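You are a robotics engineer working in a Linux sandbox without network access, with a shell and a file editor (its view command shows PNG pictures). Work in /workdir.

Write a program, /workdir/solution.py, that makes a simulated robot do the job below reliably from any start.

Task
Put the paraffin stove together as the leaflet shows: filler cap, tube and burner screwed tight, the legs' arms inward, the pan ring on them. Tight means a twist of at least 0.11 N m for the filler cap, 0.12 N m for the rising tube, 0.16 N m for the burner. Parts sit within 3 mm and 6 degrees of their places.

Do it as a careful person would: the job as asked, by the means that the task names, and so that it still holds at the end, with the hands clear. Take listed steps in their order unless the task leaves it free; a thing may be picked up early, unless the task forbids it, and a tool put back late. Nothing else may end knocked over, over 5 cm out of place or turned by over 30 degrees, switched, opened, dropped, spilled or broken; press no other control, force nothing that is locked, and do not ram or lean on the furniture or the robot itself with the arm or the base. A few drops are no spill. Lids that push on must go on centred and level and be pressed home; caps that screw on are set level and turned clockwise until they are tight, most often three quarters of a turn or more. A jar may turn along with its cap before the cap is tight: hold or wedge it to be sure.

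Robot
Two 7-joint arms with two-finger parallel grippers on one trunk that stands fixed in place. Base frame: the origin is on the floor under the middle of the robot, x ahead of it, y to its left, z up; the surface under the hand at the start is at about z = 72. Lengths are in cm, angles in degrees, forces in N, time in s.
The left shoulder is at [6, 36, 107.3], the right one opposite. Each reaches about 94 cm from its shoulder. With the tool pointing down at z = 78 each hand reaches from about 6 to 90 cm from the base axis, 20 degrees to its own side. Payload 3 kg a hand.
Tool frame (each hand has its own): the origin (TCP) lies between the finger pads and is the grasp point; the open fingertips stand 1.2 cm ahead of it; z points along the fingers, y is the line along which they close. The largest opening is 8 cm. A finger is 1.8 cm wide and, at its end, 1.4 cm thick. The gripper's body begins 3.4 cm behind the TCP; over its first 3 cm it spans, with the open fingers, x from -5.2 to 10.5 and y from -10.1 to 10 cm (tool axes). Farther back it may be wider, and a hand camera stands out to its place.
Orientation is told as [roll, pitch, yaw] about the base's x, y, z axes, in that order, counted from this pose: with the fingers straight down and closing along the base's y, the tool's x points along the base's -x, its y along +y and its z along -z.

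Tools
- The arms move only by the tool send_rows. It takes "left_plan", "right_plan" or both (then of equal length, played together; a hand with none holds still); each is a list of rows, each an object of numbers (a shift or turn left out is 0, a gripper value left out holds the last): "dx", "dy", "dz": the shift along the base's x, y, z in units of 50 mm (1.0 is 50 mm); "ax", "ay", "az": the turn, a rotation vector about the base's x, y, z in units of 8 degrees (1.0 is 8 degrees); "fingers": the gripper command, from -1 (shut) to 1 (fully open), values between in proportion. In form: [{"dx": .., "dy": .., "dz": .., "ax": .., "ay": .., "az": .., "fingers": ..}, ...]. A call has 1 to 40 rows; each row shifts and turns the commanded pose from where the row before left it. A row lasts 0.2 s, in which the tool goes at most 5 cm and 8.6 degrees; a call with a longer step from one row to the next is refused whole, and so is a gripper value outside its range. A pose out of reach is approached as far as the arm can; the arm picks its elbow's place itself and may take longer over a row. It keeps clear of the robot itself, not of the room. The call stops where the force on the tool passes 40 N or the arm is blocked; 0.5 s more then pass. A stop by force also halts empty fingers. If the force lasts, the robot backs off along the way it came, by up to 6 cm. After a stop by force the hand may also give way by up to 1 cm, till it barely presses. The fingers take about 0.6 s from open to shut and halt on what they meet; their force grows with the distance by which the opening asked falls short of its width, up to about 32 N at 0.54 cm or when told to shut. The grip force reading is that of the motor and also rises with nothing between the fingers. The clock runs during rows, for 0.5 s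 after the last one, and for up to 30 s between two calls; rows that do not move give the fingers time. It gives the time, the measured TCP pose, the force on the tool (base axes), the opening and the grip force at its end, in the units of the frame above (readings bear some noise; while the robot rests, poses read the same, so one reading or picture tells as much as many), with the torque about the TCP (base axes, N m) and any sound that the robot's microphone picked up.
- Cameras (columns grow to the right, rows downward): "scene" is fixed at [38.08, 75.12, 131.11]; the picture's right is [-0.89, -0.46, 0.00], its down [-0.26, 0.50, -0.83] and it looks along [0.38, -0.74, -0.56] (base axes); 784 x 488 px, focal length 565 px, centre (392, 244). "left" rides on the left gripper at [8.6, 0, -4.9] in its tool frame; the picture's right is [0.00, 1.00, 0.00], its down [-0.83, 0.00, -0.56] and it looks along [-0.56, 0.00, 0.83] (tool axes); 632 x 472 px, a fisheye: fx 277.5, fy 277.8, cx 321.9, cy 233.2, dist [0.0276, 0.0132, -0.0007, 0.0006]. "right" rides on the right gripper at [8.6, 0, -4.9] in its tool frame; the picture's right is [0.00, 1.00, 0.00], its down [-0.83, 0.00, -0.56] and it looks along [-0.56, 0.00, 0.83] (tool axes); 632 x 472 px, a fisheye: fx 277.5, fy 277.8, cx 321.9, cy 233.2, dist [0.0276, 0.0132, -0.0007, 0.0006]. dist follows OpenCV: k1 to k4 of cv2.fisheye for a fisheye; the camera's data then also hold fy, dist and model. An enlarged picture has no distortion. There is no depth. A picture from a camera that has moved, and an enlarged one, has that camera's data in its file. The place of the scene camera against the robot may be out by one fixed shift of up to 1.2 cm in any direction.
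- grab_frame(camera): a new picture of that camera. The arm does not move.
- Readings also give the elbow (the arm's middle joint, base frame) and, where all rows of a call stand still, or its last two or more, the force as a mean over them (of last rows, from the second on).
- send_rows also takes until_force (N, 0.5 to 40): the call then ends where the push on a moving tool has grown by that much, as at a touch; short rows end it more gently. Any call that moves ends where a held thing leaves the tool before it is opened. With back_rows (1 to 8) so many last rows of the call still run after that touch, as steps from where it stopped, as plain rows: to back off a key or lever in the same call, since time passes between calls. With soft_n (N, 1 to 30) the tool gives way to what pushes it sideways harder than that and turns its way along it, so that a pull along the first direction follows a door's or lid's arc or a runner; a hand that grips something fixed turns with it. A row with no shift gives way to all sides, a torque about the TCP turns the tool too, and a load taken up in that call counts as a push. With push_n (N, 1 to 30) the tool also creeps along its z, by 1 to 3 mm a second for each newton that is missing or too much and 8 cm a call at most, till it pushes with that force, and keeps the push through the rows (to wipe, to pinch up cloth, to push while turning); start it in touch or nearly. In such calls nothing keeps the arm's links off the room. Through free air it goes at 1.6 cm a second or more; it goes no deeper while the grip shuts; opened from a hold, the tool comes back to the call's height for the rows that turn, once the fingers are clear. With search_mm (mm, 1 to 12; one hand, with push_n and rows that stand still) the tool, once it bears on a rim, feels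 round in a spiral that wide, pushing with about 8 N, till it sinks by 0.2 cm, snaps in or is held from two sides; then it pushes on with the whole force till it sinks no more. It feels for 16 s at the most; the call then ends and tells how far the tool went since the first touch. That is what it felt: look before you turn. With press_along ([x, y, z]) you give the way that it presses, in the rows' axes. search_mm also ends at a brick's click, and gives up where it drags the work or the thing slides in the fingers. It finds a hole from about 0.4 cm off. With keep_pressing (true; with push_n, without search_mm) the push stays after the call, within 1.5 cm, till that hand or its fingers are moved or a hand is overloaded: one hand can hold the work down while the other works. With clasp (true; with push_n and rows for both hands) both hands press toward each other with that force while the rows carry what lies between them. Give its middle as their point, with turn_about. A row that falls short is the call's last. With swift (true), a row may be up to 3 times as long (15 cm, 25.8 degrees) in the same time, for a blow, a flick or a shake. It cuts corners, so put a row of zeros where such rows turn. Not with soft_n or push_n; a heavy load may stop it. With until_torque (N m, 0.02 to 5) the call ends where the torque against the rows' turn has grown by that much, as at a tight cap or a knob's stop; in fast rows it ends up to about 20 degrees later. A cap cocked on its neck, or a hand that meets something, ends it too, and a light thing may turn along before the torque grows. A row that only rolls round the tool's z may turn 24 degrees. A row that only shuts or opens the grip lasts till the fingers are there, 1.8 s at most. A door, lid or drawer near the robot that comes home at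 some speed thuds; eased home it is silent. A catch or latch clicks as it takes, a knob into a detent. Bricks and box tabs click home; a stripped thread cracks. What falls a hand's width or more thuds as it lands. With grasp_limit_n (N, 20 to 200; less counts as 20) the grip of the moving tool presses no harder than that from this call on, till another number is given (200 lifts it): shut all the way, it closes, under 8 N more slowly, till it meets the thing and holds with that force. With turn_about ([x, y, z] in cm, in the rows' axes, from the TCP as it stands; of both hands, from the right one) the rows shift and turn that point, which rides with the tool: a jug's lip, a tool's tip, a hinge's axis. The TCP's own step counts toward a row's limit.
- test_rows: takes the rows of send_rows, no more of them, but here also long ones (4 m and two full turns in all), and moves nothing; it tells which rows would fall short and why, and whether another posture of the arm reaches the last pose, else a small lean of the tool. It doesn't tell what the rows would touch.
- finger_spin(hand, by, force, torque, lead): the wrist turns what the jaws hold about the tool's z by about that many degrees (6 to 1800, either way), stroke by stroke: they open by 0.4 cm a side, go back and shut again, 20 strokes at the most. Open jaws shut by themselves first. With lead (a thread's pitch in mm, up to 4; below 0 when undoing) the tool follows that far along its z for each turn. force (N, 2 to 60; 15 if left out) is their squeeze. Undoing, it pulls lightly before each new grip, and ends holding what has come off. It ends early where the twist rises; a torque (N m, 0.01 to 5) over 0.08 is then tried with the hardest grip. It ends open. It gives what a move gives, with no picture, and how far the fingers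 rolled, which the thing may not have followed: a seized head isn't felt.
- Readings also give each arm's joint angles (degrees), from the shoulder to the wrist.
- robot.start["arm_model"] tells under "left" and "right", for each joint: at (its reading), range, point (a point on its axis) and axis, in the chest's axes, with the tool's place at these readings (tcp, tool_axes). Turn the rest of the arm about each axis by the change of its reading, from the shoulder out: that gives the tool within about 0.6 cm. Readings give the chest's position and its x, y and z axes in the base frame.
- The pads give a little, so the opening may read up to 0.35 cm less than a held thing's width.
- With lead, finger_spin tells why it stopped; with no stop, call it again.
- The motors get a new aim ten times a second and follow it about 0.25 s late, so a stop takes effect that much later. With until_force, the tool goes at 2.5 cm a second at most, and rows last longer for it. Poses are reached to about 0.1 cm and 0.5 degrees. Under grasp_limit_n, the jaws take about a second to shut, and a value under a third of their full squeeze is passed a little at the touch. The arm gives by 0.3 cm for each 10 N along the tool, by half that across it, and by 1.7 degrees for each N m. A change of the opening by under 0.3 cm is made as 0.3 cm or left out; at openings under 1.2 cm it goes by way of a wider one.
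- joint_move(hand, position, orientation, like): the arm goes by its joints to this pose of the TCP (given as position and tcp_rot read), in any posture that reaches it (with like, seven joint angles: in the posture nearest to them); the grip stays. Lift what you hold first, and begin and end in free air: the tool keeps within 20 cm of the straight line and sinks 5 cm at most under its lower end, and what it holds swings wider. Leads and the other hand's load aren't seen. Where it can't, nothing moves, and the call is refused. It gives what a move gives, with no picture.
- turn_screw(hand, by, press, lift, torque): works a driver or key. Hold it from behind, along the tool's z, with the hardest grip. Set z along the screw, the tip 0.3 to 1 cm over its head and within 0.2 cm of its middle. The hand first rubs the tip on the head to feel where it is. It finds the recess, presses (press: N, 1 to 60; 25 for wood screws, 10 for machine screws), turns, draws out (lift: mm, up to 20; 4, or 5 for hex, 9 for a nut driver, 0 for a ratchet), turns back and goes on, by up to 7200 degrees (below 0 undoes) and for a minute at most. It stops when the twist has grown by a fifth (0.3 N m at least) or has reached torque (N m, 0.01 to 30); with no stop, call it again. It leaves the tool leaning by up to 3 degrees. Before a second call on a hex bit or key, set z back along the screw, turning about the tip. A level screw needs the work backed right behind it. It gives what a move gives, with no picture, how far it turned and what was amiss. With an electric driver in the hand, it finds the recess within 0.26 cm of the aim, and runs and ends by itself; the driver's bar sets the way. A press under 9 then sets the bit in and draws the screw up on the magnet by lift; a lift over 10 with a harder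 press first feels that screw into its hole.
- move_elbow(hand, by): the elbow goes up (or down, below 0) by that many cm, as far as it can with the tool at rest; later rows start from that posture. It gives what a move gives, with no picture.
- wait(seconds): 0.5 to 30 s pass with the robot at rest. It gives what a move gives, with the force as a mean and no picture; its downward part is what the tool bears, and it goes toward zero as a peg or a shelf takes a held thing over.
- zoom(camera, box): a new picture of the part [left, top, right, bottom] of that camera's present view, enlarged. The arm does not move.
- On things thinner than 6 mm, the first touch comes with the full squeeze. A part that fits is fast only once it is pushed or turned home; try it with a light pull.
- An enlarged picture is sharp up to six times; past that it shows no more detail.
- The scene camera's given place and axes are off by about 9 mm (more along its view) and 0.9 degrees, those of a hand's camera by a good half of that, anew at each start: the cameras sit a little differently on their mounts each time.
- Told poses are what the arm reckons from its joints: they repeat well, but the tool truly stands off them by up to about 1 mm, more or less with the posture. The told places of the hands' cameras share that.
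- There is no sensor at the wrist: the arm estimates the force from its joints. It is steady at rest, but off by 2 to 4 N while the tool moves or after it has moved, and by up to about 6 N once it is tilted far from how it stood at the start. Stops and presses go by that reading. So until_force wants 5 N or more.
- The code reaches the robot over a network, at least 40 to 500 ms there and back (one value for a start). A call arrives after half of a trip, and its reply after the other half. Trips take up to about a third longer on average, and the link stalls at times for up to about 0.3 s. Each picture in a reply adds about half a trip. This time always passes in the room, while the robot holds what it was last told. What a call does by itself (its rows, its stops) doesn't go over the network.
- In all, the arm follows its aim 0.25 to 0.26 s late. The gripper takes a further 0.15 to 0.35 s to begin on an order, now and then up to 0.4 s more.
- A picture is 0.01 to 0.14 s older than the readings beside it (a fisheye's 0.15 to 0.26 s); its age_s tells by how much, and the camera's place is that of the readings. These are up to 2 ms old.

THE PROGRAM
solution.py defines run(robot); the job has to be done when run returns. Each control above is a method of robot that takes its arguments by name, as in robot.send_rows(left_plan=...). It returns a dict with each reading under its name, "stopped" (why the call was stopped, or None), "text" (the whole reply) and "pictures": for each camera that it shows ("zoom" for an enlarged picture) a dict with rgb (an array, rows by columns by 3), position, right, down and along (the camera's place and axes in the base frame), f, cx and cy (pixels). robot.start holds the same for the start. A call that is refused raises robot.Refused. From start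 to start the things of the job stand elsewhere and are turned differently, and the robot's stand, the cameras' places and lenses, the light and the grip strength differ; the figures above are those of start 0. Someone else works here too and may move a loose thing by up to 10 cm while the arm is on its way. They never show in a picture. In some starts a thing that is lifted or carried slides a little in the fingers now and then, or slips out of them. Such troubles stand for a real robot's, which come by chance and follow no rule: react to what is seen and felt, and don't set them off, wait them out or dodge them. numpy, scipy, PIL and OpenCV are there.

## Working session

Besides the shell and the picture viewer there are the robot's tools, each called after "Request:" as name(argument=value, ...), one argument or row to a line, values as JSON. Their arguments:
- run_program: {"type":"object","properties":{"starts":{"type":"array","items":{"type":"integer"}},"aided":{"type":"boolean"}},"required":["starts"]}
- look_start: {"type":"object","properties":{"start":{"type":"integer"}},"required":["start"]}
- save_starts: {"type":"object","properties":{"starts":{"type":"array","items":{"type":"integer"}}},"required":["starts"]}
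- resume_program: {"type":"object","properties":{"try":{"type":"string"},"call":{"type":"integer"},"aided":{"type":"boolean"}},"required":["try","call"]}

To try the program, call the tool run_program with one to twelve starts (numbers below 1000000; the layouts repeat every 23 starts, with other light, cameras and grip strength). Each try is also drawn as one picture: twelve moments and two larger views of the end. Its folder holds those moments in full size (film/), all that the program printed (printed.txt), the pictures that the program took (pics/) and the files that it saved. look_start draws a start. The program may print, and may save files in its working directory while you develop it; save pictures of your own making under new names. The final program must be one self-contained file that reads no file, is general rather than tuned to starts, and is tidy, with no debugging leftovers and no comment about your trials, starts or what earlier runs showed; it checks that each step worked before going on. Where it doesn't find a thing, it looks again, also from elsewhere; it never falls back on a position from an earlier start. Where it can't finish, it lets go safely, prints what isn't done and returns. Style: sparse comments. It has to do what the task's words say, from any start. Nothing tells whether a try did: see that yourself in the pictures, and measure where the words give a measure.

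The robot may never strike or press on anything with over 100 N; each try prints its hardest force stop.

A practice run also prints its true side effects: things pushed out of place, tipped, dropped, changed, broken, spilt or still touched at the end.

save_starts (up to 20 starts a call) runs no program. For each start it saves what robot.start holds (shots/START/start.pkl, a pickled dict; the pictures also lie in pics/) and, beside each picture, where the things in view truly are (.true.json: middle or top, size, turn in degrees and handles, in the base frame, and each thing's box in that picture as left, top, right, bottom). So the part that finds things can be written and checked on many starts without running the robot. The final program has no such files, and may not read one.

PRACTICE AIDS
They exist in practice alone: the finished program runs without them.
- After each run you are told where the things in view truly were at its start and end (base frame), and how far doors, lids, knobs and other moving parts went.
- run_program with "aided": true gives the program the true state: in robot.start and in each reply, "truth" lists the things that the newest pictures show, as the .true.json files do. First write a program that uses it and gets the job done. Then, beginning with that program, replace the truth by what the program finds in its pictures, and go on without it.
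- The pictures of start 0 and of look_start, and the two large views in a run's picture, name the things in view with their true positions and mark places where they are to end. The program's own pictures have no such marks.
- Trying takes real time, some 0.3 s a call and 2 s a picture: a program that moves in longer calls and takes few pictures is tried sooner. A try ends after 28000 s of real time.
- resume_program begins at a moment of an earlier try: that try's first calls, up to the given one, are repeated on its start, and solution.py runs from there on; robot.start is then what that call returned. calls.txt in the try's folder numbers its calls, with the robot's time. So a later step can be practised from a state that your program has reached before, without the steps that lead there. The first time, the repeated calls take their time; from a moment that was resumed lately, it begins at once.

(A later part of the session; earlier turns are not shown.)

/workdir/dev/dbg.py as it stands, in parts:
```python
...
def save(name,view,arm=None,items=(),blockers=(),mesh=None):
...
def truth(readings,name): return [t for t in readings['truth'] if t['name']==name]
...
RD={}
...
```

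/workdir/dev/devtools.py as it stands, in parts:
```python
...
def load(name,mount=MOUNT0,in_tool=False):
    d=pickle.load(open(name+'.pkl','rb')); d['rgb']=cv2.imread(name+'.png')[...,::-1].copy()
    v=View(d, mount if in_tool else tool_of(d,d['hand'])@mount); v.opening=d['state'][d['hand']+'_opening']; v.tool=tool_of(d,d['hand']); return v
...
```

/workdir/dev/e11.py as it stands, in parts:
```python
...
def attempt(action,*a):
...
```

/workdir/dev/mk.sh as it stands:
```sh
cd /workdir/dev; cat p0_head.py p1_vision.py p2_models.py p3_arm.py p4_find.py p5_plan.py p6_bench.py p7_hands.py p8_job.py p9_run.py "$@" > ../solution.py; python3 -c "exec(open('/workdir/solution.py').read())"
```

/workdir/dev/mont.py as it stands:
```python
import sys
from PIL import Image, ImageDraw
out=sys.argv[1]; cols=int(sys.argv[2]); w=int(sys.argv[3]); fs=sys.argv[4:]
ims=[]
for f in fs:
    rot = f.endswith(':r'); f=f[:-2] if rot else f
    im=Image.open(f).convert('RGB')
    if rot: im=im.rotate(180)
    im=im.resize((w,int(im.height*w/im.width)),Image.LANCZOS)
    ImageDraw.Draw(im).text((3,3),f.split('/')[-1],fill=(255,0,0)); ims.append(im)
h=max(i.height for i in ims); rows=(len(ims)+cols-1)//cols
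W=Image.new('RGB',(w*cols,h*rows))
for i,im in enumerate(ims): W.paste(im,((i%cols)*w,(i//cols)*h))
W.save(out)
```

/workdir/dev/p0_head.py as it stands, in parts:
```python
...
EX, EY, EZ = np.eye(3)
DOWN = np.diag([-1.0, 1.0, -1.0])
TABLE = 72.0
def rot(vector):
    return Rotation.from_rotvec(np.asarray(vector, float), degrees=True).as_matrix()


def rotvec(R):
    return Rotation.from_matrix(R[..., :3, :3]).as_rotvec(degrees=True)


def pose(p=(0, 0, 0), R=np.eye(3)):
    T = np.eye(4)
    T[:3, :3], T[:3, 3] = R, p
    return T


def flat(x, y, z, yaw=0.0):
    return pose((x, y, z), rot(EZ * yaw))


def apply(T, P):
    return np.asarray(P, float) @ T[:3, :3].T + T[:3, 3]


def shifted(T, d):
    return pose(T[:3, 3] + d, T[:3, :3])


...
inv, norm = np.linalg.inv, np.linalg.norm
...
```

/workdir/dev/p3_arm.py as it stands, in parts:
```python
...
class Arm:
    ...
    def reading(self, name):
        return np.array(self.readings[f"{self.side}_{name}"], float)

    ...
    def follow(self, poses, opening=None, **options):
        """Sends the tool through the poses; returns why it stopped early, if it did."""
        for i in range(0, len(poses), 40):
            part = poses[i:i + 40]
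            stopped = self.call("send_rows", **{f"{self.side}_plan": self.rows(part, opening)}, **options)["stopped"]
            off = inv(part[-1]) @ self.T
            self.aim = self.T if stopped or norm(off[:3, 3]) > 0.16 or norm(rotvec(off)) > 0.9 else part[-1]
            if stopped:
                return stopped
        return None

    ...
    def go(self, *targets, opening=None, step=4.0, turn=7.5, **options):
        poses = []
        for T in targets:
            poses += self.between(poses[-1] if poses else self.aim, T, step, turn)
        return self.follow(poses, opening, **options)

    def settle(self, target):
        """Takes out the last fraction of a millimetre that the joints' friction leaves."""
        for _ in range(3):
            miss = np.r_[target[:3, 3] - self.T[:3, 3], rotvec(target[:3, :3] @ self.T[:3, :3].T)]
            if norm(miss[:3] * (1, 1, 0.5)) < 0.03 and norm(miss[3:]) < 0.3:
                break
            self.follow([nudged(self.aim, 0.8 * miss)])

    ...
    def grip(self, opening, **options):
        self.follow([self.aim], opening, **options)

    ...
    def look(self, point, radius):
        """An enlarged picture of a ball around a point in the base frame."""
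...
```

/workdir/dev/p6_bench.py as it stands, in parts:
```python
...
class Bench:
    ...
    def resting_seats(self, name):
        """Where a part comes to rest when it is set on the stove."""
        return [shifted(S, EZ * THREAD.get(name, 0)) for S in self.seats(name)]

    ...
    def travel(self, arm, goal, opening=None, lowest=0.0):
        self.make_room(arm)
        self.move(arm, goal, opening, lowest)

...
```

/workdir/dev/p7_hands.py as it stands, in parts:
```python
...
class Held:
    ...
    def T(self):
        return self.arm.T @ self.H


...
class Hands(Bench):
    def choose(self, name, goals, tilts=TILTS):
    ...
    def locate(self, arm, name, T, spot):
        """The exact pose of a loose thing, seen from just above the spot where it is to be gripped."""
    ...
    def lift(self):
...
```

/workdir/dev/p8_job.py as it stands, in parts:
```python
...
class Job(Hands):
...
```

```bash
cd /workdir/runs && ls 024_start8 | grep ck_9; ls 024_start4 | grep ck_9; ls 024_start5 | grep ck_9; ls 024_start6 | grep ck_8; awk '$2>880 && $2<972' 024_start8/calls.txt | tr '\n' ';' | sed 's/ s / /g;s/send_rows/R/g' | cut -c1-2500; echo; tail -8 023_start3/printed.txt | cut -c1-200; tail -6 023_start1/printed.txt | cut -c1-200;  tail -6 023_start2/printed.txt | cut -c1-200
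```

```text
ck_900.6.pkl
ck_92.1.pkl
ck_922.7.pkl
ck_941.9.pkl
ck_968.9.pkl
ck_970.4.pkl
ck_902.4.pkl
ck_929.7.pkl
ck_951.5.pkl
ck_979.1.pkl
ck_988.2.pkl
ck_99.9.pkl
ck_904.2.pkl
ck_927.6.pkl
ck_951.1.pkl
ck_971.0.pkl
ck_815.3.pkl
ck_834.9.pkl
ck_856.9.pkl
ck_878.9.pkl
ck_898.4.pkl
620 882.5 R;621 882.6 test_rows;622 883.4 R;623 887.0 R;624 887.1 zoom;625 891.5 R;626 892.3 R;627 892.5 zoom;628 892.6 zoom;629 894.6 R;630 896.6 R;631 897.4 R;632 898.2 R;633 899.0 R;634 900.6 R;635 902.4 R;636 902.5 test_rows;637 903.3 R;638 905.0 R;639 905.1 zoom;640 905.6 zoom;641 905.7 zoom;642 910.6 R;643 911.5 R;644 912.3 R;645 913.1 R;646 919.7 R;647 921.3 R;648 922.7 R;649 922.8 zoom;650 923.0 zoom;651 923.2 zoom;652 924.3 test_rows;653 925.9 R;654 929.0 R;655 929.1 zoom;656 933.3 R;657 934.2 R;658 934.2 zoom;659 934.4 zoom;660 936.3 R;661 938.3 R;662 939.1 R;663 939.9 R;664 940.7 R;665 941.9 R;666 943.7 R;667 943.9 test_rows;668 945.7 R;669 950.9 R;670 951.0 zoom;671 951.5 zoom;672 951.8 zoom;673 954.1 R;674 954.9 R;675 955.7 R;676 956.5 R;677 963.1 R;678 966.1 R;679 967.5 R;680 967.6 zoom;681 968.9 R;682 969.4 test_rows;683 970.4 R;684 970.5 zoom;685 970.7 zoom;

[1249] first  l c4 3/0>65,10,74 L0.75 S0.73 H0.88e(0,0,0)y-0 d0.2/1 gap0.04 C0.61 0.07,0.09,2
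[1318] pan ri r c2 35/35>64,3,89 L0.91 H0.89e(0,0,-1) d0.3/17 STOP[1329] 11 (right hand): the held thing left the tool; the commanded left[-0.   0.2 -1.5]
TROUBLE[1329] stopped in row 11 (right hand): the held thing left the tool; the commanded pose is now th
TROUBLE[1329] the pan ring slipped out of the fingers C0.15 0.38,0.02,1 LOOSE -holder C0.11 0.35,0.01,1 LOOSE C0.19 0.36,-0.01,1 LOOSE C0.18 0.25,-0.02,2 LOOSE C0.14 0.40,-0.02,0 LOOSE C0.20 0.32,-0.0
TROUBLE[1439] not found: pan ring C0.20 0.29,-0.06,1 LOOSE C0.20 0.24,-0.01,1 LOOSE C0.17 0.53,-0.01,2 LOOSE C0.14 0.36,0.02,1 LOOSE C0.19 0.31,-0.01,1 LOOSE
TROUBLE[1520] not found: pan ring C0.20 0.32,-0.05,1 LOOSE C0.20 0.24,0.01,1 LOOSE C0.16 0.56,-0.04,1 LOOSE C0.14 0.45,0.04,1 LOOSE C0.22 0.56,-0.01,3 LOOSE
TROUBLE[1601] not found: pan ringNot done: pan ring
TRUE leg(-1,-2,0)t2 leg(-1,-1,0)t2 leg(238,-38,-81)t90 pan(-26,74,-136)t37
[857] third  l c1 2/0>75,2,74 L0.76 S0.73 H0.82e(0,0,-2)y-1 d0.3/1 gap0.06 C0.65 0.21,-0.00,2
[900] second l c1 2/0>78,14,74 L0.64 S0.69 H0.77e(-1,0,1)y1 d0.5/2 gap0.27
TROUBLE[927] the second leg didn't go home S0.69 H0.81e(0,1,-1)y-0 d0.2/0 gap0.14 C0.67 0.06,-0.04,1
[973] first  r c4 48/48>66,11,74 L0.87 S0.62w H0.87e(0,0,0)y1 d0.6/1 gap-0.13 C0.91 0.08,0.01,0
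[1022] pan ri r c0 0/0>73,9,89 L0.78 H0.85e(1,0,0) d0.1/1 S0.75w H0.80e(1,0,0) d0.0/0 gap0.01 C0.77 0.08,-0.03,0The stove is assembled.
TRUE leg(-1,1,0)t2 leg(-2,0,0)t1 leg(-1,0,0)t1 pan(1,2,0)t0
[743] third  r c1 10/10>70,-9,74 L0.93 S0.84 H0.97e(1,-1,1)y0 d0.2/1 gap0.08 C0.96 0.17,-0.02,1
[781] second r c1 2/0>61,-0,74 L0.84 S0.84 H0.94e(0,0,1)y0 d0.1/0 gap0.13 C0.97 0.11,0.05,0
[826] first  r c2 10/10>73,-14,73 L0.90 S0.80 H0.93e(0,0,1)y-0 d0.1/1 gap0.03 C0.84 0.02,0.03,3 LOOSE
[864] first  r c2 3/0>73,3,74 L0.94 S0.73 H0.95e(0,-1,1)y0 d0.0/1 gap0.12 C0.91 0.08,-0.02,1
[909] pan ri r c0 0/0>68,-2,89 L0.90 H0.90e(1,-1,-1) d0.2/0 S0.85w H0.90e(0,0,-1) d0.0/0 gap0.02 C0.89 0.17,0.03,0The stove is assembled.
TRUE leg(-1,0,0)t1 leg(0,0,0)t1 leg(-1,1,0)t0 pan(0,1,0)t0
```

```bash
cd /workdir/dev && cat > e12.py <<'EOF'
_follow2=Arm.follow
def follow2(self,poses,opening=None,**o):
    s=_follow2(self,poses,opening,**o)
    if RD.get('log'): print(f"\n  t{self.readings['time_s']:.1f} op{opening} -> {self.opening:.2f} gf{self.reading('grasp_force'):.0f} F{self.reading('force')} z{self.T[2,3]:.2f}",end='')
    return s
Arm.follow=follow2
def pads(arm,tag):
    v=arm.look(arm.T[:3,3],1.9); Image.fromarray(v.rgb).save(tag+'.png')
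def run(robot):
    b=Job(robot); RD['log']=1
    attempt(b.step)
    arm=b.held.arm; pads(arm,'pad0')
    print(RD['r']['truth'] and [ (t['centre'],t['tilt']) for t in truth(RD['r'],'stove leg')])
    arm.grip(2.0); pads(arm,'pad1')
    arm.grip(0); pads(arm,'pad2')
    b.lift(); pads(arm,'pad3')
    attempt(b.step); pads(arm,'pad4')
EOF
sh mk.sh dbg.py e11.py e12.py
```

```text
(no output)
```

Request:
resume_program(
  try="024_start8",
  call=651,
  aided=true,
)

```text
start 8: the program ran to its end; ended at 969 s after 38 calls; force stops 0; side effects: none; picture: runs/025_start8/film.png
truly, at the start (base frame, cm): stove tank middle [76.7, 5.7, 76.0], turned -112.0 degrees; stove leg middle [73.5, -8.1, 80.8], turned -89.0 degrees; stove leg middle [79.0, -7.9, 80.8], turned -89.0 degrees; stove leg middle [84.5, -7.8, 80.8], turned -89.0 degrees; pan ring middle [65.9, -24.6, 72.4], turned 57.0 degrees; spirit cup middle [61.6, -3.1, 72.6], turned -62.0 degrees; inner burner cap middle [78.5, 24.3, 72.6], turned -53.0 degrees; outer burner cap middle [62.0, 39.1, 72.9], turned -30.0 degrees; filler cap middle [78.8, 18.6, 72.7], turned 19.0 degrees; rising tube middle [81.8, 44.1, 73.1], turned -54.0 degrees; burner middle [61.6, 16.1, 74.0], turned -98.0 degrees; leg holder middle [79.3, -9.4, 73.8], turned -89.0 degrees
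truly, at the end (base frame, cm): stove tank middle [68.6, 6.9, 76.0], turned 170.0 degrees; stove leg middle [68.5, 2.3, 82.0], turned -100.0 degrees; stove leg middle [65.3, 11.2, 82.0], turned 140.0 degrees; stove leg middle [84.5, -7.8, 80.8], turned -89.0 degrees; pan ring middle [65.9, -24.6, 72.4], turned 57.0 degrees; spirit cup middle [69.4, 7.6, 83.0], turned -80.0 degrees; outer burner cap middle [69.4, 7.6, 86.8], turned -60.0 degrees; filler cap middle [70.2, 11.9, 79.9], turned -3.0 degrees; rising tube middle [69.4, 7.6, 81.4], turned -19.0 degrees; burner middle [69.4, 7.6, 84.7], turned -137.0 degrees; leg holder middle [79.3, -9.4, 73.8], turned -89.0 degrees; leaflet middle [105.8, 2.9, 85.3], turned -106.0 degrees

  t925.7 opNone -> 2.80 gf0 F[ 0.2 -0.5  0. ] z104.30
  t928.7 op8 -> 8.01 gf0 F[-1.1  0.5  1.8] z104.35
  t933.1 op2.0 -> 1.99 gf0 F[-0.3 -0.2  1.4] z93.04
  t933.9 opNone -> 1.99 gf0 F[ 0.1 -0.4  1.2] z92.41
  t936.1 opNone -> 1.99 gf0 F[-1.1 -0.8  0.6] z89.93
  t938.0 opNone -> 1.99 gf0 F[-0.5 -0.9  1.2] z87.38
  t938.9 opNone -> 1.99 gf0 F[-0.6 -1.2  0.6] z87.48
  t940.1 op0 -> 0.36 gf44 F[-0.6 -1.1  0.9] z87.58
[940] second r c1 2/0>64,12,74 L92[([68.5, 2.3, 82.0], 1), ([79.0, -7.9, 80.8], 2), ([84.5, -7.8, 80.8], 2)]

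  t941.5 op2.0 -> 1.96 gf0 F[-0.3 -1.1  0.6] z87.44
  t942.9 op0 -> 0.36 gf44 F[-0.2 -1.1  0.8] z87.46
  t945.2 opNone -> 0.39 gf44 F[-0.3  0.3 -0.6] z91.13
  t947.8 opNone -> 0.39 gf44 F[-1.4 -0.2 -0.5] z105.09
  t952.9 opNone -> 0.39 gf44 F[-0.8 -0.1  0.5] z93.36 S79 H89e(0,0,2)y1
  t955.8 opNone -> 0.39 gf44 F[-1.4 -0.3  0. ] z92.06
  t956.6 opNone -> 0.39 gf44 F[-1.6 -0.3 -0.1] z92.08
  t957.4 opNone -> 0.39 gf44 F[-1.3 -0.4 -0.1] z92.06
  t958.2 opNone -> 0.39 gf44 F[-1.5 -1.  -0.3] z92.05
  t964.8 opNone -> 0.39 gf44 F[-2.1 -2.3  6. ] z88.70
  t966.4 op2.79 -> 2.80 gf0 F[-0.8 -1.3  0.8] z88.70
  t967.8 opNone -> 2.80 gf0 F[0.1 0.1 1.1] z93.40 k0.5 C95 0.23,0.04,1
```

```bash
cd /workdir/dev && cat > e12.py <<'EOF'
_follow2=Arm.follow
def follow2(self,poses,opening=None,**o):
    s=_follow2(self,poses,opening,**o)
    if RD.get('log'): print(f"\n  t{self.readings['time_s']:.1f} op{opening} -> {self.opening:.2f} gf{self.reading('grasp_force'):.0f} F{self.reading('force')} z{self.T[2,3]:.2f}",end='')
    return s
Arm.follow=follow2
def pads(arm,tag):
    v=arm.look(arm.T[:3,3],1.9); Image.fromarray(v.rgb).save(tag+'.png')
def run(robot):
    b=Job(robot); RD['log']=1
    attempt(b.step)
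    arm=b.held.arm; pads(arm,'pad0')
    print(RD['r']['truth'] and [ (t['centre'],t['tilt']) for t in truth(RD['r'],'stove leg')])
    attempt(b.step); pads(arm,'pad4')
EOF
sh mk.sh dbg.py e11.py e12.py
```

```text
(no output)
```

Request:
resume_program(
  try="024_start8",
  call=651,
  aided=true,
)

```text
start 8: the program ran to its end; ended at 970 s after 35 calls; force stops 0; side effects: none; picture: runs/026_start8/film.png
truly, at the start (base frame, cm): stove tank middle [76.7, 5.7, 76.0], turned -112.0 degrees; stove leg middle [73.5, -8.1, 80.8], turned -89.0 degrees; stove leg middle [79.0, -7.9, 80.8], turned -89.0 degrees; stove leg middle [84.5, -7.8, 80.8], turned -89.0 degrees; pan ring middle [65.9, -24.6, 72.4], turned 57.0 degrees; spirit cup middle [61.6, -3.1, 72.6], turned -62.0 degrees; inner burner cap middle [78.5, 24.3, 72.6], turned -53.0 degrees; outer burner cap middle [62.0, 39.1, 72.9], turned -30.0 degrees; filler cap middle [78.8, 18.6, 72.7], turned 19.0 degrees; rising tube middle [81.8, 44.1, 73.1], turned -54.0 degrees; burner middle [61.6, 16.1, 74.0], turned -98.0 degrees; leg holder middle [79.3, -9.4, 73.8], turned -89.0 degrees
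truly, at the end (base frame, cm): stove tank middle [68.6, 6.9, 76.0], turned 170.0 degrees; stove leg middle [68.5, 2.3, 82.0], turned -100.0 degrees; stove leg middle [65.1, 11.1, 82.0], turned 140.0 degrees; stove leg middle [84.5, -7.8, 80.8], turned -89.0 degrees; pan ring middle [65.9, -24.6, 72.4], turned 57.0 degrees; spirit cup middle [69.4, 7.6, 83.0], turned -80.0 degrees; outer burner cap middle [69.4, 7.6, 86.8], turned -60.0 degrees; filler cap middle [70.2, 11.9, 79.9], turned -3.0 degrees; rising tube middle [69.4, 7.6, 81.4], turned -19.0 degrees; burner middle [69.4, 7.6, 84.7], turned -137.0 degrees; leg holder middle [79.3, -9.4, 73.8], turned -89.0 degrees; leaflet middle [105.8, 2.9, 85.3], turned -106.0 degrees

  t925.6 opNone -> 2.80 gf0 F[ 0.4  0.3 -0.2] z104.35
  t928.7 op8 -> 8.01 gf0 F[-1.   0.9  2. ] z104.25
  t933.0 op2.0 -> 1.99 gf0 F[-1.2  0.   1.2] z92.91
  t933.8 opNone -> 1.99 gf0 F[-0.7 -0.6  1.6] z92.40
  t935.9 opNone -> 1.99 gf0 F[-1.9 -0.8  1.1] z89.97
  t937.8 opNone -> 1.99 gf0 F[-1.2 -0.9  1.3] z87.39
  t938.6 opNone -> 1.99 gf0 F[-1.  -0.4  1.1] z87.52
  t939.5 opNone -> 1.99 gf0 F[-0.5 -1.   0.8] z87.49
  t940.3 opNone -> 1.99 gf0 F[-0.5 -0.9  1.3] z87.51
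  t941.5 op0 -> 0.36 gf44 F[-0.5 -1.   1.5] z87.51
[942] second r c1 2/0>64,12,74 L92[([68.5, 2.3, 82.0], 1), ([79.0, -7.9, 80.8], 2), ([84.5, -7.8, 80.8], 2)]

  t943.7 opNone -> 0.39 gf44 F[-0.8 -0.5 -0.5] z91.12
  t945.7 opNone -> 0.39 gf44 F[-0.4 -0.3 -0.5] z105.01
  t951.0 opNone -> 0.39 gf44 F[ 0.3 -0.4  0.1] z93.11 S78 H92e(2,-1,-1)y0
  t956.3 opNone -> 0.39 gf44 F[-0.8  0.2  0.3] z92.14
  t957.1 opNone -> 0.39 gf43 F[-1.1  0.  -0.7] z92.12
  t957.9 opNone -> 0.39 gf44 F[-1.2  0.1 -0.4] z92.13
  t958.8 opNone -> 0.39 gf44 F[-0.7 -0.2 -0.7] z92.22
  t965.9 opNone -> 0.39 gf44 F[ 0.3 -1.1  1. ] z88.74
  t966.9 op2.79 -> 2.80 gf0 F[-0.1 -1.2  1. ] z88.74
  t968.3 opNone -> 2.80 gf0 F[-1.   0.2  0.7] z93.70 C91 0.16,0.10,2
```

```bash
cd /workdir/runs && python3 - <<'EOF'
import glob,pickle,numpy as np
np.set_printoptions(precision=2,suppress=True,linewidth=170)
for d in sorted(glob.glob('02[1-6]_start*')):
    out=[]
    for f in sorted(glob.glob(d+'/ck_*.pkl'),key=lambda f:float(f.split('ck_')[1][:-4])):
        try: c=pickle.load(open(f,'rb'))
        except Exception as e: continue
        h=c['held']
        if h and 'leg' in h['name'] and h['tries']==0:
            H=h['H']; tilt=np.degrees(np.arccos(-H[2,2]))
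            p=np.linalg.inv(H)[:3,3]
            out.append(f"{f.split('ck_')[1][:-4]} {h['name'][:3]} {h['arm'][0]} w{h['width']:.2f} tilt{tilt:.0f} at{p}")
    print(d); print('   '+'\n   '.join(out))
EOF
```

```text
021_start0
   811.2 thi l w0.39 tilt0 at[ 0.02 -0.   14.57]
   855.0 sec l w0.39 tilt0 at[-0.04 -0.   14.57]
022_start0
   854.5 sec l w0.39 tilt0 at[ 0.04 -0.   14.57]
   914.3 fir r w0.39 tilt42 at[-0.02 -0.   14.6 ]
023_start1
   857.1 thi l w0.40 tilt0 at[-0.02  0.   14.6 ]
   899.9 sec l w0.38 tilt0 at[-0.    0.   14.53]
   973.4 fir r w0.37 tilt48 at[-0.01  0.   14.62]
023_start2
   743.4 thi r w0.42 tilt10 at[ 0.05  0.   14.61]
   780.8 sec r w0.38 tilt0 at[-0.05  0.   14.64]
   826.2 fir r w0.42 tilt10 at[ 0.05 -0.   14.66]
   863.9 fir r w0.42 tilt0 at[ 0.06 -0.   14.55]
023_start3
   1046.6 thi l w0.39 tilt10 at[ 0.   -0.   14.62]
   1105.1 sec r w0.37 tilt48 at[ 0.06  0.   14.6 ]
   1155.1 fir r w0.39 tilt35 at[ 0.05 -0.   14.69]
   1249.1 fir l w0.41 tilt0 at[ 0.08  0.   14.6 ]
024_start4
   929.7 thi r w0.40 tilt0 at[-0.05  0.   14.57]
   979.1 sec r w0.36 tilt0 at[ 0.02  0.   14.62]
024_start5
   927.6 thi r w0.40 tilt0 at[ 0.02 -0.   14.58]
   971.0 sec r w0.36 tilt0 at[ 0.01  0.   14.57]
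024_start6
   789.7 thi r w0.40 tilt0 at[-0.1  -0.   14.61]
   834.9 sec r w0.36 tilt0 at[ 0.04 -0.   14.59]
024_start8
   900.6 thi r w0.39 tilt0 at[-0.02 -0.   14.61]
   941.9 sec r w0.36 tilt0 at[ 0.06 -0.   14.56]
025_start8
   945.2 sec r w0.36 tilt0 at[ 0.02  0.   14.7 ]
026_start8
   941.5 sec r w0.36 tilt0 at[-0.02 -0.   14.62]
```

```bash
cd /workdir/dev && cat > e12.py <<'EOF'
_follow2=Arm.follow
def follow2(self,poses,opening=None,**o):
    s=_follow2(self,poses,opening,**o)
    if RD.get('log'): print(f"\n  t{self.readings['time_s']:.1f} op{opening} -> {self.opening:.2f} gf{self.reading('grasp_force'):.0f} F{self.reading('force')} z{self.T[2,3]:.2f}",end='')
    return s
Arm.follow=follow2
def pads(arm,tag):
    v=arm.look(arm.T[:3,3],1.9); Image.fromarray(v.rgb).save(tag+'.png')
def run(robot):
    b=Job(robot); RD['log']=1
    arm=b.held.arm; print(arm.opening); pads(arm,'pad0')
    arm.grip(1.2); pads(arm,'pad1')
    arm.grip(2.8); pads(arm,'pad2')
    print([(t['centre'],t['tilt']) for t in truth(RD['r'],'stove leg')],arm.T[:3,3])
EOF
sh mk.sh dbg.py e11.py e12.py
```

```text
(no output)
```

Request:
resume_program(
  try="024_start8",
  call=665,
  aided=true,
)

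```text
start 8: the program ran to its end; ended at 946 s after 7 calls; force stops 0; side effects: none; picture: runs/027_start8/film.png
truly, at the start (base frame, cm): stove tank middle [76.7, 5.7, 76.0], turned -112.0 degrees; stove leg middle [73.5, -8.1, 80.8], turned -89.0 degrees; stove leg middle [79.0, -7.9, 80.8], turned -89.0 degrees; stove leg middle [84.5, -7.8, 80.8], turned -89.0 degrees; pan ring middle [65.9, -24.6, 72.4], turned 57.0 degrees; spirit cup middle [61.6, -3.1, 72.6], turned -62.0 degrees; inner burner cap middle [78.5, 24.3, 72.6], turned -53.0 degrees; outer burner cap middle [62.0, 39.1, 72.9], turned -30.0 degrees; filler cap middle [78.8, 18.6, 72.7], turned 19.0 degrees; rising tube middle [81.8, 44.1, 73.1], turned -54.0 degrees; burner middle [61.6, 16.1, 74.0], turned -98.0 degrees; leg holder middle [79.3, -9.4, 73.8], turned -89.0 degrees
truly, at the end (base frame, cm): stove tank middle [68.6, 6.9, 76.0], turned 170.0 degrees; stove leg middle [68.5, 2.3, 82.0], turned -100.0 degrees; stove leg middle [78.8, -7.9, 80.8], turned -89.0 degrees; stove leg middle [84.5, -7.8, 80.8], turned -89.0 degrees; pan ring middle [65.9, -24.6, 72.4], turned 57.0 degrees; spirit cup middle [69.4, 7.6, 83.0], turned -80.0 degrees; outer burner cap middle [69.4, 7.6, 86.8], turned -60.0 degrees; filler cap middle [70.2, 11.9, 79.9], turned -3.0 degrees; rising tube middle [69.4, 7.6, 81.4], turned -19.0 degrees; burner middle [69.4, 7.6, 84.7], turned -137.0 degrees; leg holder middle [79.3, -9.4, 73.8], turned -89.0 degrees; leaflet middle [105.8, 2.9, 85.3], turned -106.0 degrees
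0.36

  t944.1 op1.2 -> 1.15 gf0 F[-1.  -0.3  0.9] z87.41
  t945.8 op2.8 -> 2.77 gf0 F[-0.9 -0.1  0.7] z87.41[([68.5, 2.3, 82.0], 1), ([78.8, -7.9, 80.8], 4), ([84.5, -7.8, 80.8], 2)] [78.77 -9.5  87.41]
```

```bash
cd /workdir/dev && python3 mont.py /tmp/m.png 3 1500 ../runs/027_start8/pad0.png ../runs/027_start8/pad1.png ../runs/027_start8/pad2.png ../runs/026_start8/pad0.png ../runs/025_start8/pad1.png ../runs/025_start8/pad3.png
```

```text
(no output)
```

View /tmp/m.png

```text
read_image /tmp/m.png failed: ret.returncode=1, ret.stderr=b'convert: the picture is 4500x3000 pixels; each side may be at most 4096\n'
```

```bash
cd /workdir/dev && python3 mont.py /tmp/m.png 3 520 ../runs/027_start8/pad0.png ../runs/027_start8/pad1.png ../runs/027_start8/pad2.png ../runs/026_start8/pad0.png ../runs/025_start8/pad1.png ../runs/025_start8/pad3.png
```

```text
(no output)
```

View /tmp/m.png

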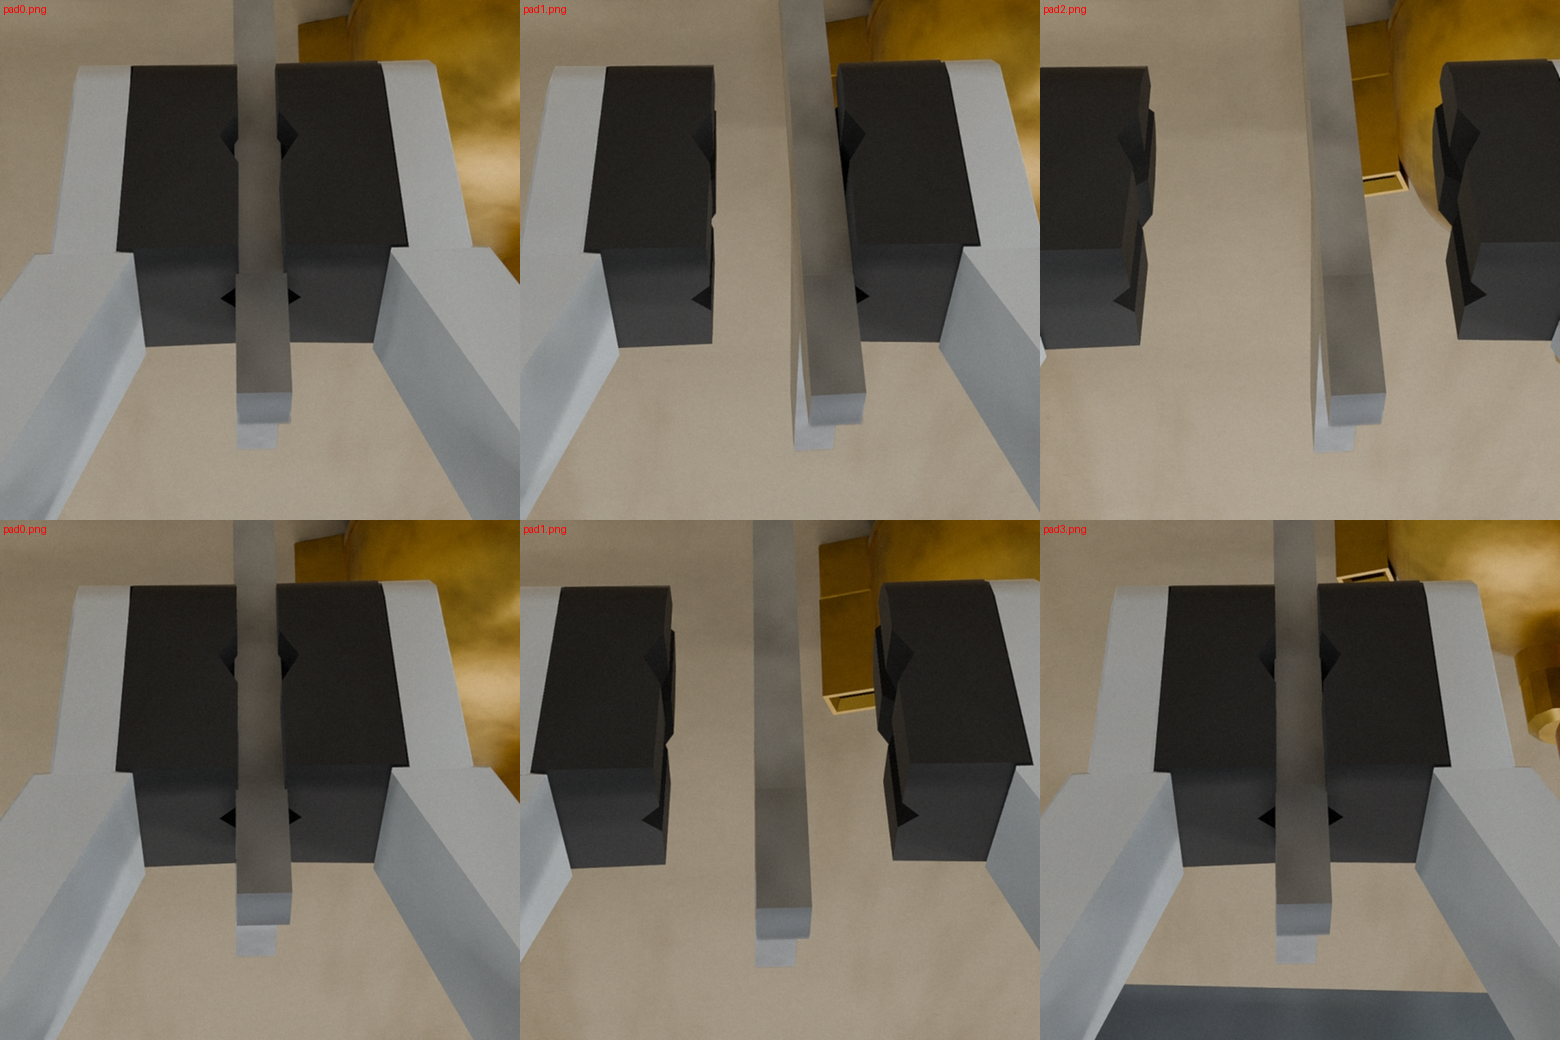

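```bash
cd /workdir/dev && cat > e13.py <<'EOF'
def pads(arm,tag):
    v=arm.look(arm.T[:3,3],1.9); Image.fromarray(v.rgb).save(tag+'.png')
def legz(T):
    c=apply(T,(-1.45,0,8)); return min(truth(RD['r'],'stove leg'),key=lambda t:norm(t['centre']-c))
def cycle(b,arm,name,grip,close,tag,lift=1.2,**kw):
    T=b.loose[name]; pick=T@grip
    arm.go(shifted(pick,-5*pick[:3,2]),opening=2.2,step=2)
    T,s=b.locate(arm,name,T,pick[:3,3]); b.loose[name]=T; pick=T@grip
    arm.go(pick,step=1.0); arm.settle(pick)
    for c in close: arm.grip(c,**kw)
    w,g=arm.opening,arm.reading('grasp_force')
    arm.go(shifted(arm.aim,T[:3,2]*lift),step=.7); w2=arm.opening
    arm.grip(w+1.0); pads(arm,tag); t=legz(T); up=t['centre'][2]-80.8
    print(f" {w:.2f}/{w2:.2f}/{g:.0f}"+(f"STUCK{up:.1f}" if up>.3 else ''),end='')
    if up>.3:
        arm.go(shifted(arm.aim,-T[:3,2]*(lift+.6)),step=.3,until_force=12)
        arm.grip(2.8); arm.go(shifted(arm.aim,EZ*1.5),step=.5); pads(arm,tag+'b'); t=legz(T); print(f"({t['centre'][2]-80.8:.1f})",end='')
        if t['centre'][2]>81.1: return False
    arm.go(shifted(arm.aim,-5*arm.aim[:3,2]),step=2)
    return True
def run(robot):
    b=Job(robot); name='second leg'; arm=b.arms['right']
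    plan=b.choose(name,b.resting_seats(name)); pick=plan.start@plan.grip
    b.travel(arm,shifted(pick,-5*pick[:3,2]),2.0,TABLE+22)
    for tag,grip,close in (('A',plan.grip,[0]),):
        print('\n'+tag,end='')
        for i in range(16):
            if not cycle(b,arm,name,grip,close,f'{tag}{i}',grasp_limit_n=200): return
EOF
sh mk.sh dbg.py e11.py e13.py
```

```text
(no output)
```

Request:
resume_program(
  try="024_start8",
  call=651,
  aided=true,
)

```text
start 8: the program ran to its end; ended at 1103 s after 196 calls; force stops 0; side effects: none; picture: runs/028_start8/film.png
truly, at the start (base frame, cm): stove tank middle [76.7, 5.7, 76.0], turned -112.0 degrees; stove leg middle [73.5, -8.1, 80.8], turned -89.0 degrees; stove leg middle [79.0, -7.9, 80.8], turned -89.0 degrees; stove leg middle [84.5, -7.8, 80.8], turned -89.0 degrees; pan ring middle [65.9, -24.6, 72.4], turned 57.0 degrees; spirit cup middle [61.6, -3.1, 72.6], turned -62.0 degrees; inner burner cap middle [78.5, 24.3, 72.6], turned -53.0 degrees; outer burner cap middle [62.0, 39.1, 72.9], turned -30.0 degrees; filler cap middle [78.8, 18.6, 72.7], turned 19.0 degrees; rising tube middle [81.8, 44.1, 73.1], turned -54.0 degrees; burner middle [61.6, 16.1, 74.0], turned -98.0 degrees; leg holder middle [79.3, -9.4, 73.8], turned -89.0 degrees
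truly, at the end (base frame, cm): stove tank middle [68.6, 6.9, 76.0], turned 170.0 degrees; stove leg middle [68.5, 2.3, 82.0], turned -100.0 degrees; stove leg middle [78.9, -7.6, 80.7], turned -91.0 degrees; stove leg middle [84.3, -7.9, 80.8], turned -91.0 degrees; pan ring middle [65.9, -24.6, 72.4], turned 57.0 degrees; spirit cup middle [69.4, 7.6, 83.0], turned -80.0 degrees; outer burner cap middle [69.4, 7.6, 86.8], turned -60.0 degrees; filler cap middle [70.2, 11.9, 79.9], turned -3.0 degrees; rising tube middle [69.4, 7.6, 81.4], turned -19.0 degrees; burner middle [69.4, 7.6, 84.7], turned -137.0 degrees; leg holder middle [79.2, -9.3, 73.8], turned -91.0 degrees; leaflet middle [105.8, 2.9, 85.3], turned -106.0 degrees

A 0.36/0.39/44 0.39/0.39/44 0.39/0.39/44 0.39/0.39/44 0.39/0.39/44 0.39/0.39/44 0.39/0.39/43 0.39/0.39/44 0.39/0.39/44 0.39/0.39/44 0.39/0.39/44 0.39/0.39/45 0.39/0.39/44 0.39/0.39/44 0.39/0.39/44 0.39/0.39/44
```

```bash
cd /workdir/dev && cat > e12.py <<'EOF'
def pads(arm,tag):
    v=arm.look(arm.T[:3,3],1.9); Image.fromarray(v.rgb).save(tag+'.png')
def run(robot):
    R=dict(robot.start); arm=Arm(robot,'right',R); RD['r']=R
    def st(tag):
        pads(arm,tag); print(tag,arm.opening,arm.reading('grasp_force'),arm.reading('force'),[(t['centre'],t['tilt']) for t in truth(R,'stove leg')],arm.T[:3,3])
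    st('pad0')
    for i,o in enumerate((0.8,1.2,1.6,2.0)):
        arm.grip(o); st(f'pad{i+1}')
    arm.go(shifted(arm.aim,EZ*1.5),step=.5); st('pad5')
EOF
sh mk.sh dbg.py e11.py e12.py
```

```text
(no output)
```

Request:
resume_program(
  try="024_start8",
  call=666,
  aided=true,
)

```text
start 8: the program ran to its end; ended at 956 s after 12 calls; force stops 0; side effects: ps leg is still touched; picture: runs/029_start8/film.png
truly, at the start (base frame, cm): stove tank middle [76.7, 5.7, 76.0], turned -112.0 degrees; stove leg middle [73.5, -8.1, 80.8], turned -89.0 degrees; stove leg middle [79.0, -7.9, 80.8], turned -89.0 degrees; stove leg middle [84.5, -7.8, 80.8], turned -89.0 degrees; pan ring middle [65.9, -24.6, 72.4], turned 57.0 degrees; spirit cup middle [61.6, -3.1, 72.6], turned -62.0 degrees; inner burner cap middle [78.5, 24.3, 72.6], turned -53.0 degrees; outer burner cap middle [62.0, 39.1, 72.9], turned -30.0 degrees; filler cap middle [78.8, 18.6, 72.7], turned 19.0 degrees; rising tube middle [81.8, 44.1, 73.1], turned -54.0 degrees; burner middle [61.6, 16.1, 74.0], turned -98.0 degrees; leg holder middle [79.3, -9.4, 73.8], turned -89.0 degrees
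truly, at the end (base frame, cm): stove tank middle [68.6, 6.9, 76.0], turned 170.0 degrees; stove leg middle [68.5, 2.3, 82.0], turned -100.0 degrees; stove leg middle [79.5, -7.9, 85.9], turned -89.0 degrees; stove leg middle [84.4, -7.7, 80.8], turned -89.0 degrees; pan ring middle [65.9, -24.6, 72.4], turned 57.0 degrees; spirit cup middle [69.4, 7.6, 83.0], turned -80.0 degrees; outer burner cap middle [69.4, 7.6, 86.8], turned -60.0 degrees; filler cap middle [70.2, 11.9, 79.9], turned -3.0 degrees; rising tube middle [69.4, 7.6, 81.4], turned -19.0 degrees; burner middle [69.4, 7.6, 84.7], turned -137.0 degrees; leg holder middle [79.3, -9.3, 73.8], turned -89.0 degrees; leaflet middle [105.8, 2.9, 85.3], turned -106.0 degrees
pad0 0.36 43.9 [-0.7 -0.5 -0.5] [([68.5, 2.3, 82.0], 1), ([78.8, -7.9, 84.4], 2), ([84.4, -7.7, 80.8], 2)] [78.63 -9.54 91.05]
pad1 0.39 0.1 [-0.7 -0.5 -0.6] [([68.5, 2.3, 82.0], 1), ([78.8, -7.9, 84.4], 2), ([84.4, -7.7, 80.8], 2)] [78.64 -9.53 91.03]
pad2 1.18 0.1 [-0.8 -0.5 -0.7] [([68.5, 2.3, 82.0], 1), ([79.1, -7.9, 84.4], 1), ([84.4, -7.7, 80.8], 2)] [78.63 -9.53 91.  ]
pad3 1.57 0.1 [-0.6 -0.4 -0.6] [([68.5, 2.3, 82.0], 1), ([79.3, -7.9, 84.4], 1), ([84.4, -7.7, 80.8], 2)] [78.63 -9.53 90.98]
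pad4 1.99 0.1 [-0.6 -0.4 -0.8] [([68.5, 2.3, 82.0], 1), ([79.6, -7.9, 84.5], 1), ([84.4, -7.7, 80.8], 2)] [78.65 -9.52 91.09]
pad5 1.99 0.1 [-1.   0.1 -0.6] [([68.5, 2.3, 82.0], 1), ([79.5, -7.9, 85.9], 1), ([84.4, -7.7, 80.8], 2)] [78.65 -9.54 92.55]
```

```bash
cd /workdir/dev && cat > e13.py <<'EOF'
def run(robot):
    R=dict(robot.start); arm=Arm(robot,'right',R); RD['r']=R
    P=arm.aim.copy(); up=-P[:3,2]
    def leg():
        arm.look(arm.T[:3,3],3); return min(truth(R,'stove leg'),key=lambda t:norm(t['centre']-(P[:3,3]-EZ*6.6)))
    def cycle(close,off=(0,0,0,0,0,0),**kw):
        G=P@pose(off[:3],rot(off[3:]))
        if norm(arm.aim-G)>.01: arm.go(G,step=.5); arm.settle(G)
        for c in close: arm.grip(c,**kw)
        w,g=arm.opening,arm.reading('grasp_force')
        arm.go(shifted(arm.aim,up*.7),step=.7); w2=arm.opening
        arm.grip(1.3); z=leg()['centre'][2]-80.8
        print(f" {w:.2f}/{w2:.2f}/{g:.0f}"+(f"STUCK{z:.1f}" if z>.3 else ''),end='')
        if z>.3:
            arm.grip(3.0); z=leg()['centre'][2]-80.8; print(f"({z:.1f})",end='')
        arm.grip(2.0)
    for i in range(6): cycle([0],grasp_limit_n=200)
    for off in ((0,.15,0,0,0,0),(0,-.15,0,0,0,0),(0,.3,0,0,0,0),(0,-.3,0,0,0,0),(0,0,0,2,0,0),(0,0,0,-2,0,0),(0,0,0,0,0,3),(0,0,0,0,0,-3),(.1,0,0,0,0,0),(-.1,0,0,0,0,0),(0,0,.1,0,0,0),(0,0,-.1,0,0,0)):
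        print('\n',off,end='')
        for i in range(2): cycle([0],off,grasp_limit_n=200)
EOF
sh mk.sh dbg.py e11.py e13.py
```

```text
(no output)
```

Request:
resume_program(
  try="024_start8",
  call=664,
  aided=true,
)

```text
start 8: the program ran to its end; ended at 1206 s after 287 calls; force stops 0; side effects: none; picture: runs/030_start8/film.png
truly, at the start (base frame, cm): stove tank middle [76.7, 5.7, 76.0], turned -112.0 degrees; stove leg middle [73.5, -8.1, 80.8], turned -89.0 degrees; stove leg middle [79.0, -7.9, 80.8], turned -89.0 degrees; stove leg middle [84.5, -7.8, 80.8], turned -89.0 degrees; pan ring middle [65.9, -24.6, 72.4], turned 57.0 degrees; spirit cup middle [61.6, -3.1, 72.6], turned -62.0 degrees; inner burner cap middle [78.5, 24.3, 72.6], turned -53.0 degrees; outer burner cap middle [62.0, 39.1, 72.9], turned -30.0 degrees; filler cap middle [78.8, 18.6, 72.7], turned 19.0 degrees; rising tube middle [81.8, 44.1, 73.1], turned -54.0 degrees; burner middle [61.6, 16.1, 74.0], turned -98.0 degrees; leg holder middle [79.3, -9.4, 73.8], turned -89.0 degrees
truly, at the end (base frame, cm): stove tank middle [68.6, 6.9, 76.0], turned 170.0 degrees; stove leg middle [68.5, 2.3, 82.0], turned -100.0 degrees; stove leg middle [78.7, -6.6, 80.8], turned -88.0 degrees; stove leg middle [84.9, -6.0, 80.7], turned -88.0 degrees; pan ring middle [65.9, -24.6, 72.4], turned 57.0 degrees; spirit cup middle [69.4, 7.6, 83.0], turned -80.0 degrees; outer burner cap middle [69.4, 7.6, 86.8], turned -60.0 degrees; filler cap middle [70.2, 11.9, 79.9], turned -3.0 degrees; rising tube middle [69.4, 7.6, 81.4], turned -19.0 degrees; burner middle [69.4, 7.6, 84.7], turned -137.0 degrees; leg holder middle [79.2, -8.1, 73.8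], turned -88.0 degrees; leaflet middle [105.8, 2.9, 85.3], turned -106.0 degrees
 0.36/0.36/44STUCK0.8(0.8) 0.39/0.39/44 0.34/0.34/44STUCK0.7(0.7) 0.34/0.34/44STUCK0.7(0.8) 0.36/0.36/44STUCK0.5(0.5) 0.36/0.36/44STUCK0.6(0.6)
 (0, 0.15, 0, 0, 0, 0) 0.36/0.36/44 0.34/0.34/44STUCK0.6(0.6)
 (0, -0.15, 0, 0, 0, 0) 0.39/0.39/44STUCK0.7(0.7) 0.39/0.39/44STUCK0.7(0.8)
 (0, 0.3, 0, 0, 0, 0) 0.39/0.39/44 0.34/0.34/45
 (0, -0.3, 0, 0, 0, 0) 0.34/0.34/44 0.34/0.34/44
 (0, 0, 0, 2, 0, 0) 0.34/0.34/44STUCK0.8(0.9) 0.34/0.34/44STUCK0.7(0.8)
 (0, 0, 0, -2, 0, 0) 0.34/0.34/44STUCK0.8(0.8) 0.34/0.34/44STUCK0.7(0.7)
 (0, 0, 0, 0, 0, 3) 0.34/0.34/44STUCK0.6(0.6) 0.34/0.34/44STUCK0.8(0.8)
 (0, 0, 0, 0, 0, -3) 0.34/0.34/44STUCK0.7(0.7) 0.34/0.34/44STUCK0.7(0.7)
 (0.1, 0, 0, 0, 0, 0) 0.34/0.34/44STUCK0.7(0.8) 0.34/0.34/44STUCK0.7(0.9)
 (-0.1, 0, 0, 0, 0, 0) 0.34/0.34/44STUCK0.7(0.7) 0.34/0.34/45
 (0, 0, 0.1, 0, 0, 0) 0.00/0.00/30 0.00/0.00/34
 (0, 0, -0.1, 0, 0, 0) 0.00/0.00/34 0.00/0.00/34
```

```bash
cd /workdir/dev && cat > e13.py <<'EOF'
def run(robot):
    R=dict(robot.start); arm=Arm(robot,'right',R); RD['r']=R; rng=np.random.default_rng(SEED)
    P0=arm.aim.copy(); state={'c':P0[:3,3]-EZ*6.6}
    def leg():
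        arm.look(arm.T[:3,3]-EZ*4,9); t=min(truth(R,'stove leg'),key=lambda t:norm(t['centre']-state['c'])); state['c']=np.array(t['centre']); return t
    def legpose():
        t=leg(); h=truth(R,'leg holder')
        if h: state['h']=h[0]
        h=state['h']; return flat(*h['centre'][:2],72.8,h['yaw'])
    def cycle(close,hold,tilt,w0=2.0,**kw):
        T=legpose(); off=rng.uniform(-1,1,3)*(.25,.1,.2)
        G=min((T@flat(0,0,hold[0],hold[1]+a)@pose(R=rot(EY*tilt)@DOWN)@pose(off) for a in (0,180)),key=lambda G:norm(rotvec(inv(G)@arm.aim)))
        if norm(rotvec(inv(G)@arm.aim))>30:
            arm.go(shifted(arm.aim,EZ*7)); arm.go(shifted(G,EZ*9),opening=w0)
        arm.go(G,step=1.5,opening=w0)
        for c in close: arm.grip(c,**kw)
        w,g=arm.opening,arm.reading('grasp_force')
        arm.go(shifted(arm.aim,EZ*.7),step=.7)
        arm.grip(w+.9); z=leg()['centre'][2]-80.8
        print(f" {w*100:.0f}/{g:.0f}"+(f"STUCK" if z>.3 else ''),end='')
        if z>.3:
            for k in range(3):
                arm.go(shifted(arm.aim,-EZ*1.2),step=.4,until_force=15); arm.grip(3.6); arm.go(shifted(arm.aim,EZ*1.2),step=.7); z=leg()['centre'][2]-80.8
                if z<.3: print(f'(free{k})',end=''); break
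                arm.grip(0)
            else: raise SystemExit
    for tag,n,a,kw in VARIANTS:
        print('\n'+tag,end='')
        for i in range(n): cycle(*a,**kw)
SEED=1
VARIANTS=[('cmd.3',14,([.3],(14.6,0),0),dict(grasp_limit_n=200)),('lim20',14,([0],(14.6,0),0),dict(grasp_limit_n=20)),('tilt18',14,([0],(14.6,0),18),dict(grasp_limit_n=200)),('base',14,([0],(14.6,0),0),dict(grasp_limit_n=200))]
EOF
sh mk.sh dbg.py e11.py e13.py
```

```text
(no output)
```

Request:
resume_program(
  try="024_start8",
  call=664,
  aided=true,
)

```text
start 8: the program ran to its end; ended at 1083 s after 136 calls; force stops 0; side effects: ps leg is still touched; picture: runs/031_start8/film.png
truly, at the start (base frame, cm): stove tank middle [76.7, 5.7, 76.0], turned -112.0 degrees; stove leg middle [73.5, -8.1, 80.8], turned -89.0 degrees; stove leg middle [79.0, -7.9, 80.8], turned -89.0 degrees; stove leg middle [84.5, -7.8, 80.8], turned -89.0 degrees; pan ring middle [65.9, -24.6, 72.4], turned 57.0 degrees; spirit cup middle [61.6, -3.1, 72.6], turned -62.0 degrees; inner burner cap middle [78.5, 24.3, 72.6], turned -53.0 degrees; outer burner cap middle [62.0, 39.1, 72.9], turned -30.0 degrees; filler cap middle [78.8, 18.6, 72.7], turned 19.0 degrees; rising tube middle [81.8, 44.1, 73.1], turned -54.0 degrees; burner middle [61.6, 16.1, 74.0], turned -98.0 degrees; leg holder middle [79.3, -9.4, 73.8], turned -89.0 degrees
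truly, at the end (base frame, cm): stove tank middle [68.6, 6.9, 76.0], turned 170.0 degrees; stove leg middle [68.5, 2.3, 82.0], turned -100.0 degrees; stove leg middle [79.2, -7.1, 81.5], turned -88.0 degrees; stove leg middle [85.0, -6.4, 80.7], turned -88.0 degrees; pan ring middle [65.9, -24.6, 72.4], turned 57.0 degrees; spirit cup middle [69.4, 7.6, 83.0], turned -80.0 degrees; outer burner cap middle [69.4, 7.6, 86.8], turned -60.0 degrees; filler cap middle [70.2, 11.9, 79.9], turned -3.0 degrees; rising tube middle [69.4, 7.6, 81.4], turned -19.0 degrees; burner middle [69.4, 7.6, 84.7], turned -137.0 degrees; leg holder middle [79.1, -8.4, 73.8], turned -88.0 degrees; leaflet middle [105.8, 2.9, 85.3], turned -106.0 degrees

cmd.3 39/22 39/22 39/22 39/22 39/22 39/22 39/23 39/22 39/22 39/22 39/22 39/22 39/22 39/22
lim20 39/18 39/18 39/18 39/18 39/18 36/44STUCK
```

```bash
cd /workdir/dev && python3 - <<'EOF'
s=open('e13.py').read()
s=s[:s.index('SEED=1')]+"""SEED=2
K=dict(grasp_limit_n=200)
VARIANTS=[('cmd.28',30,([.28],(14.6,0),0),K),('two',24,([.32,0],(14.6,0),0),K),('cmd.2',20,([.2],(14.6,0),0),K),('base',20,([0],(14.6,0),0),K)]
"""
open('e13.py','w').write(s)
EOF
sh mk.sh dbg.py e11.py e13.py
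```

```text
(no output)
```

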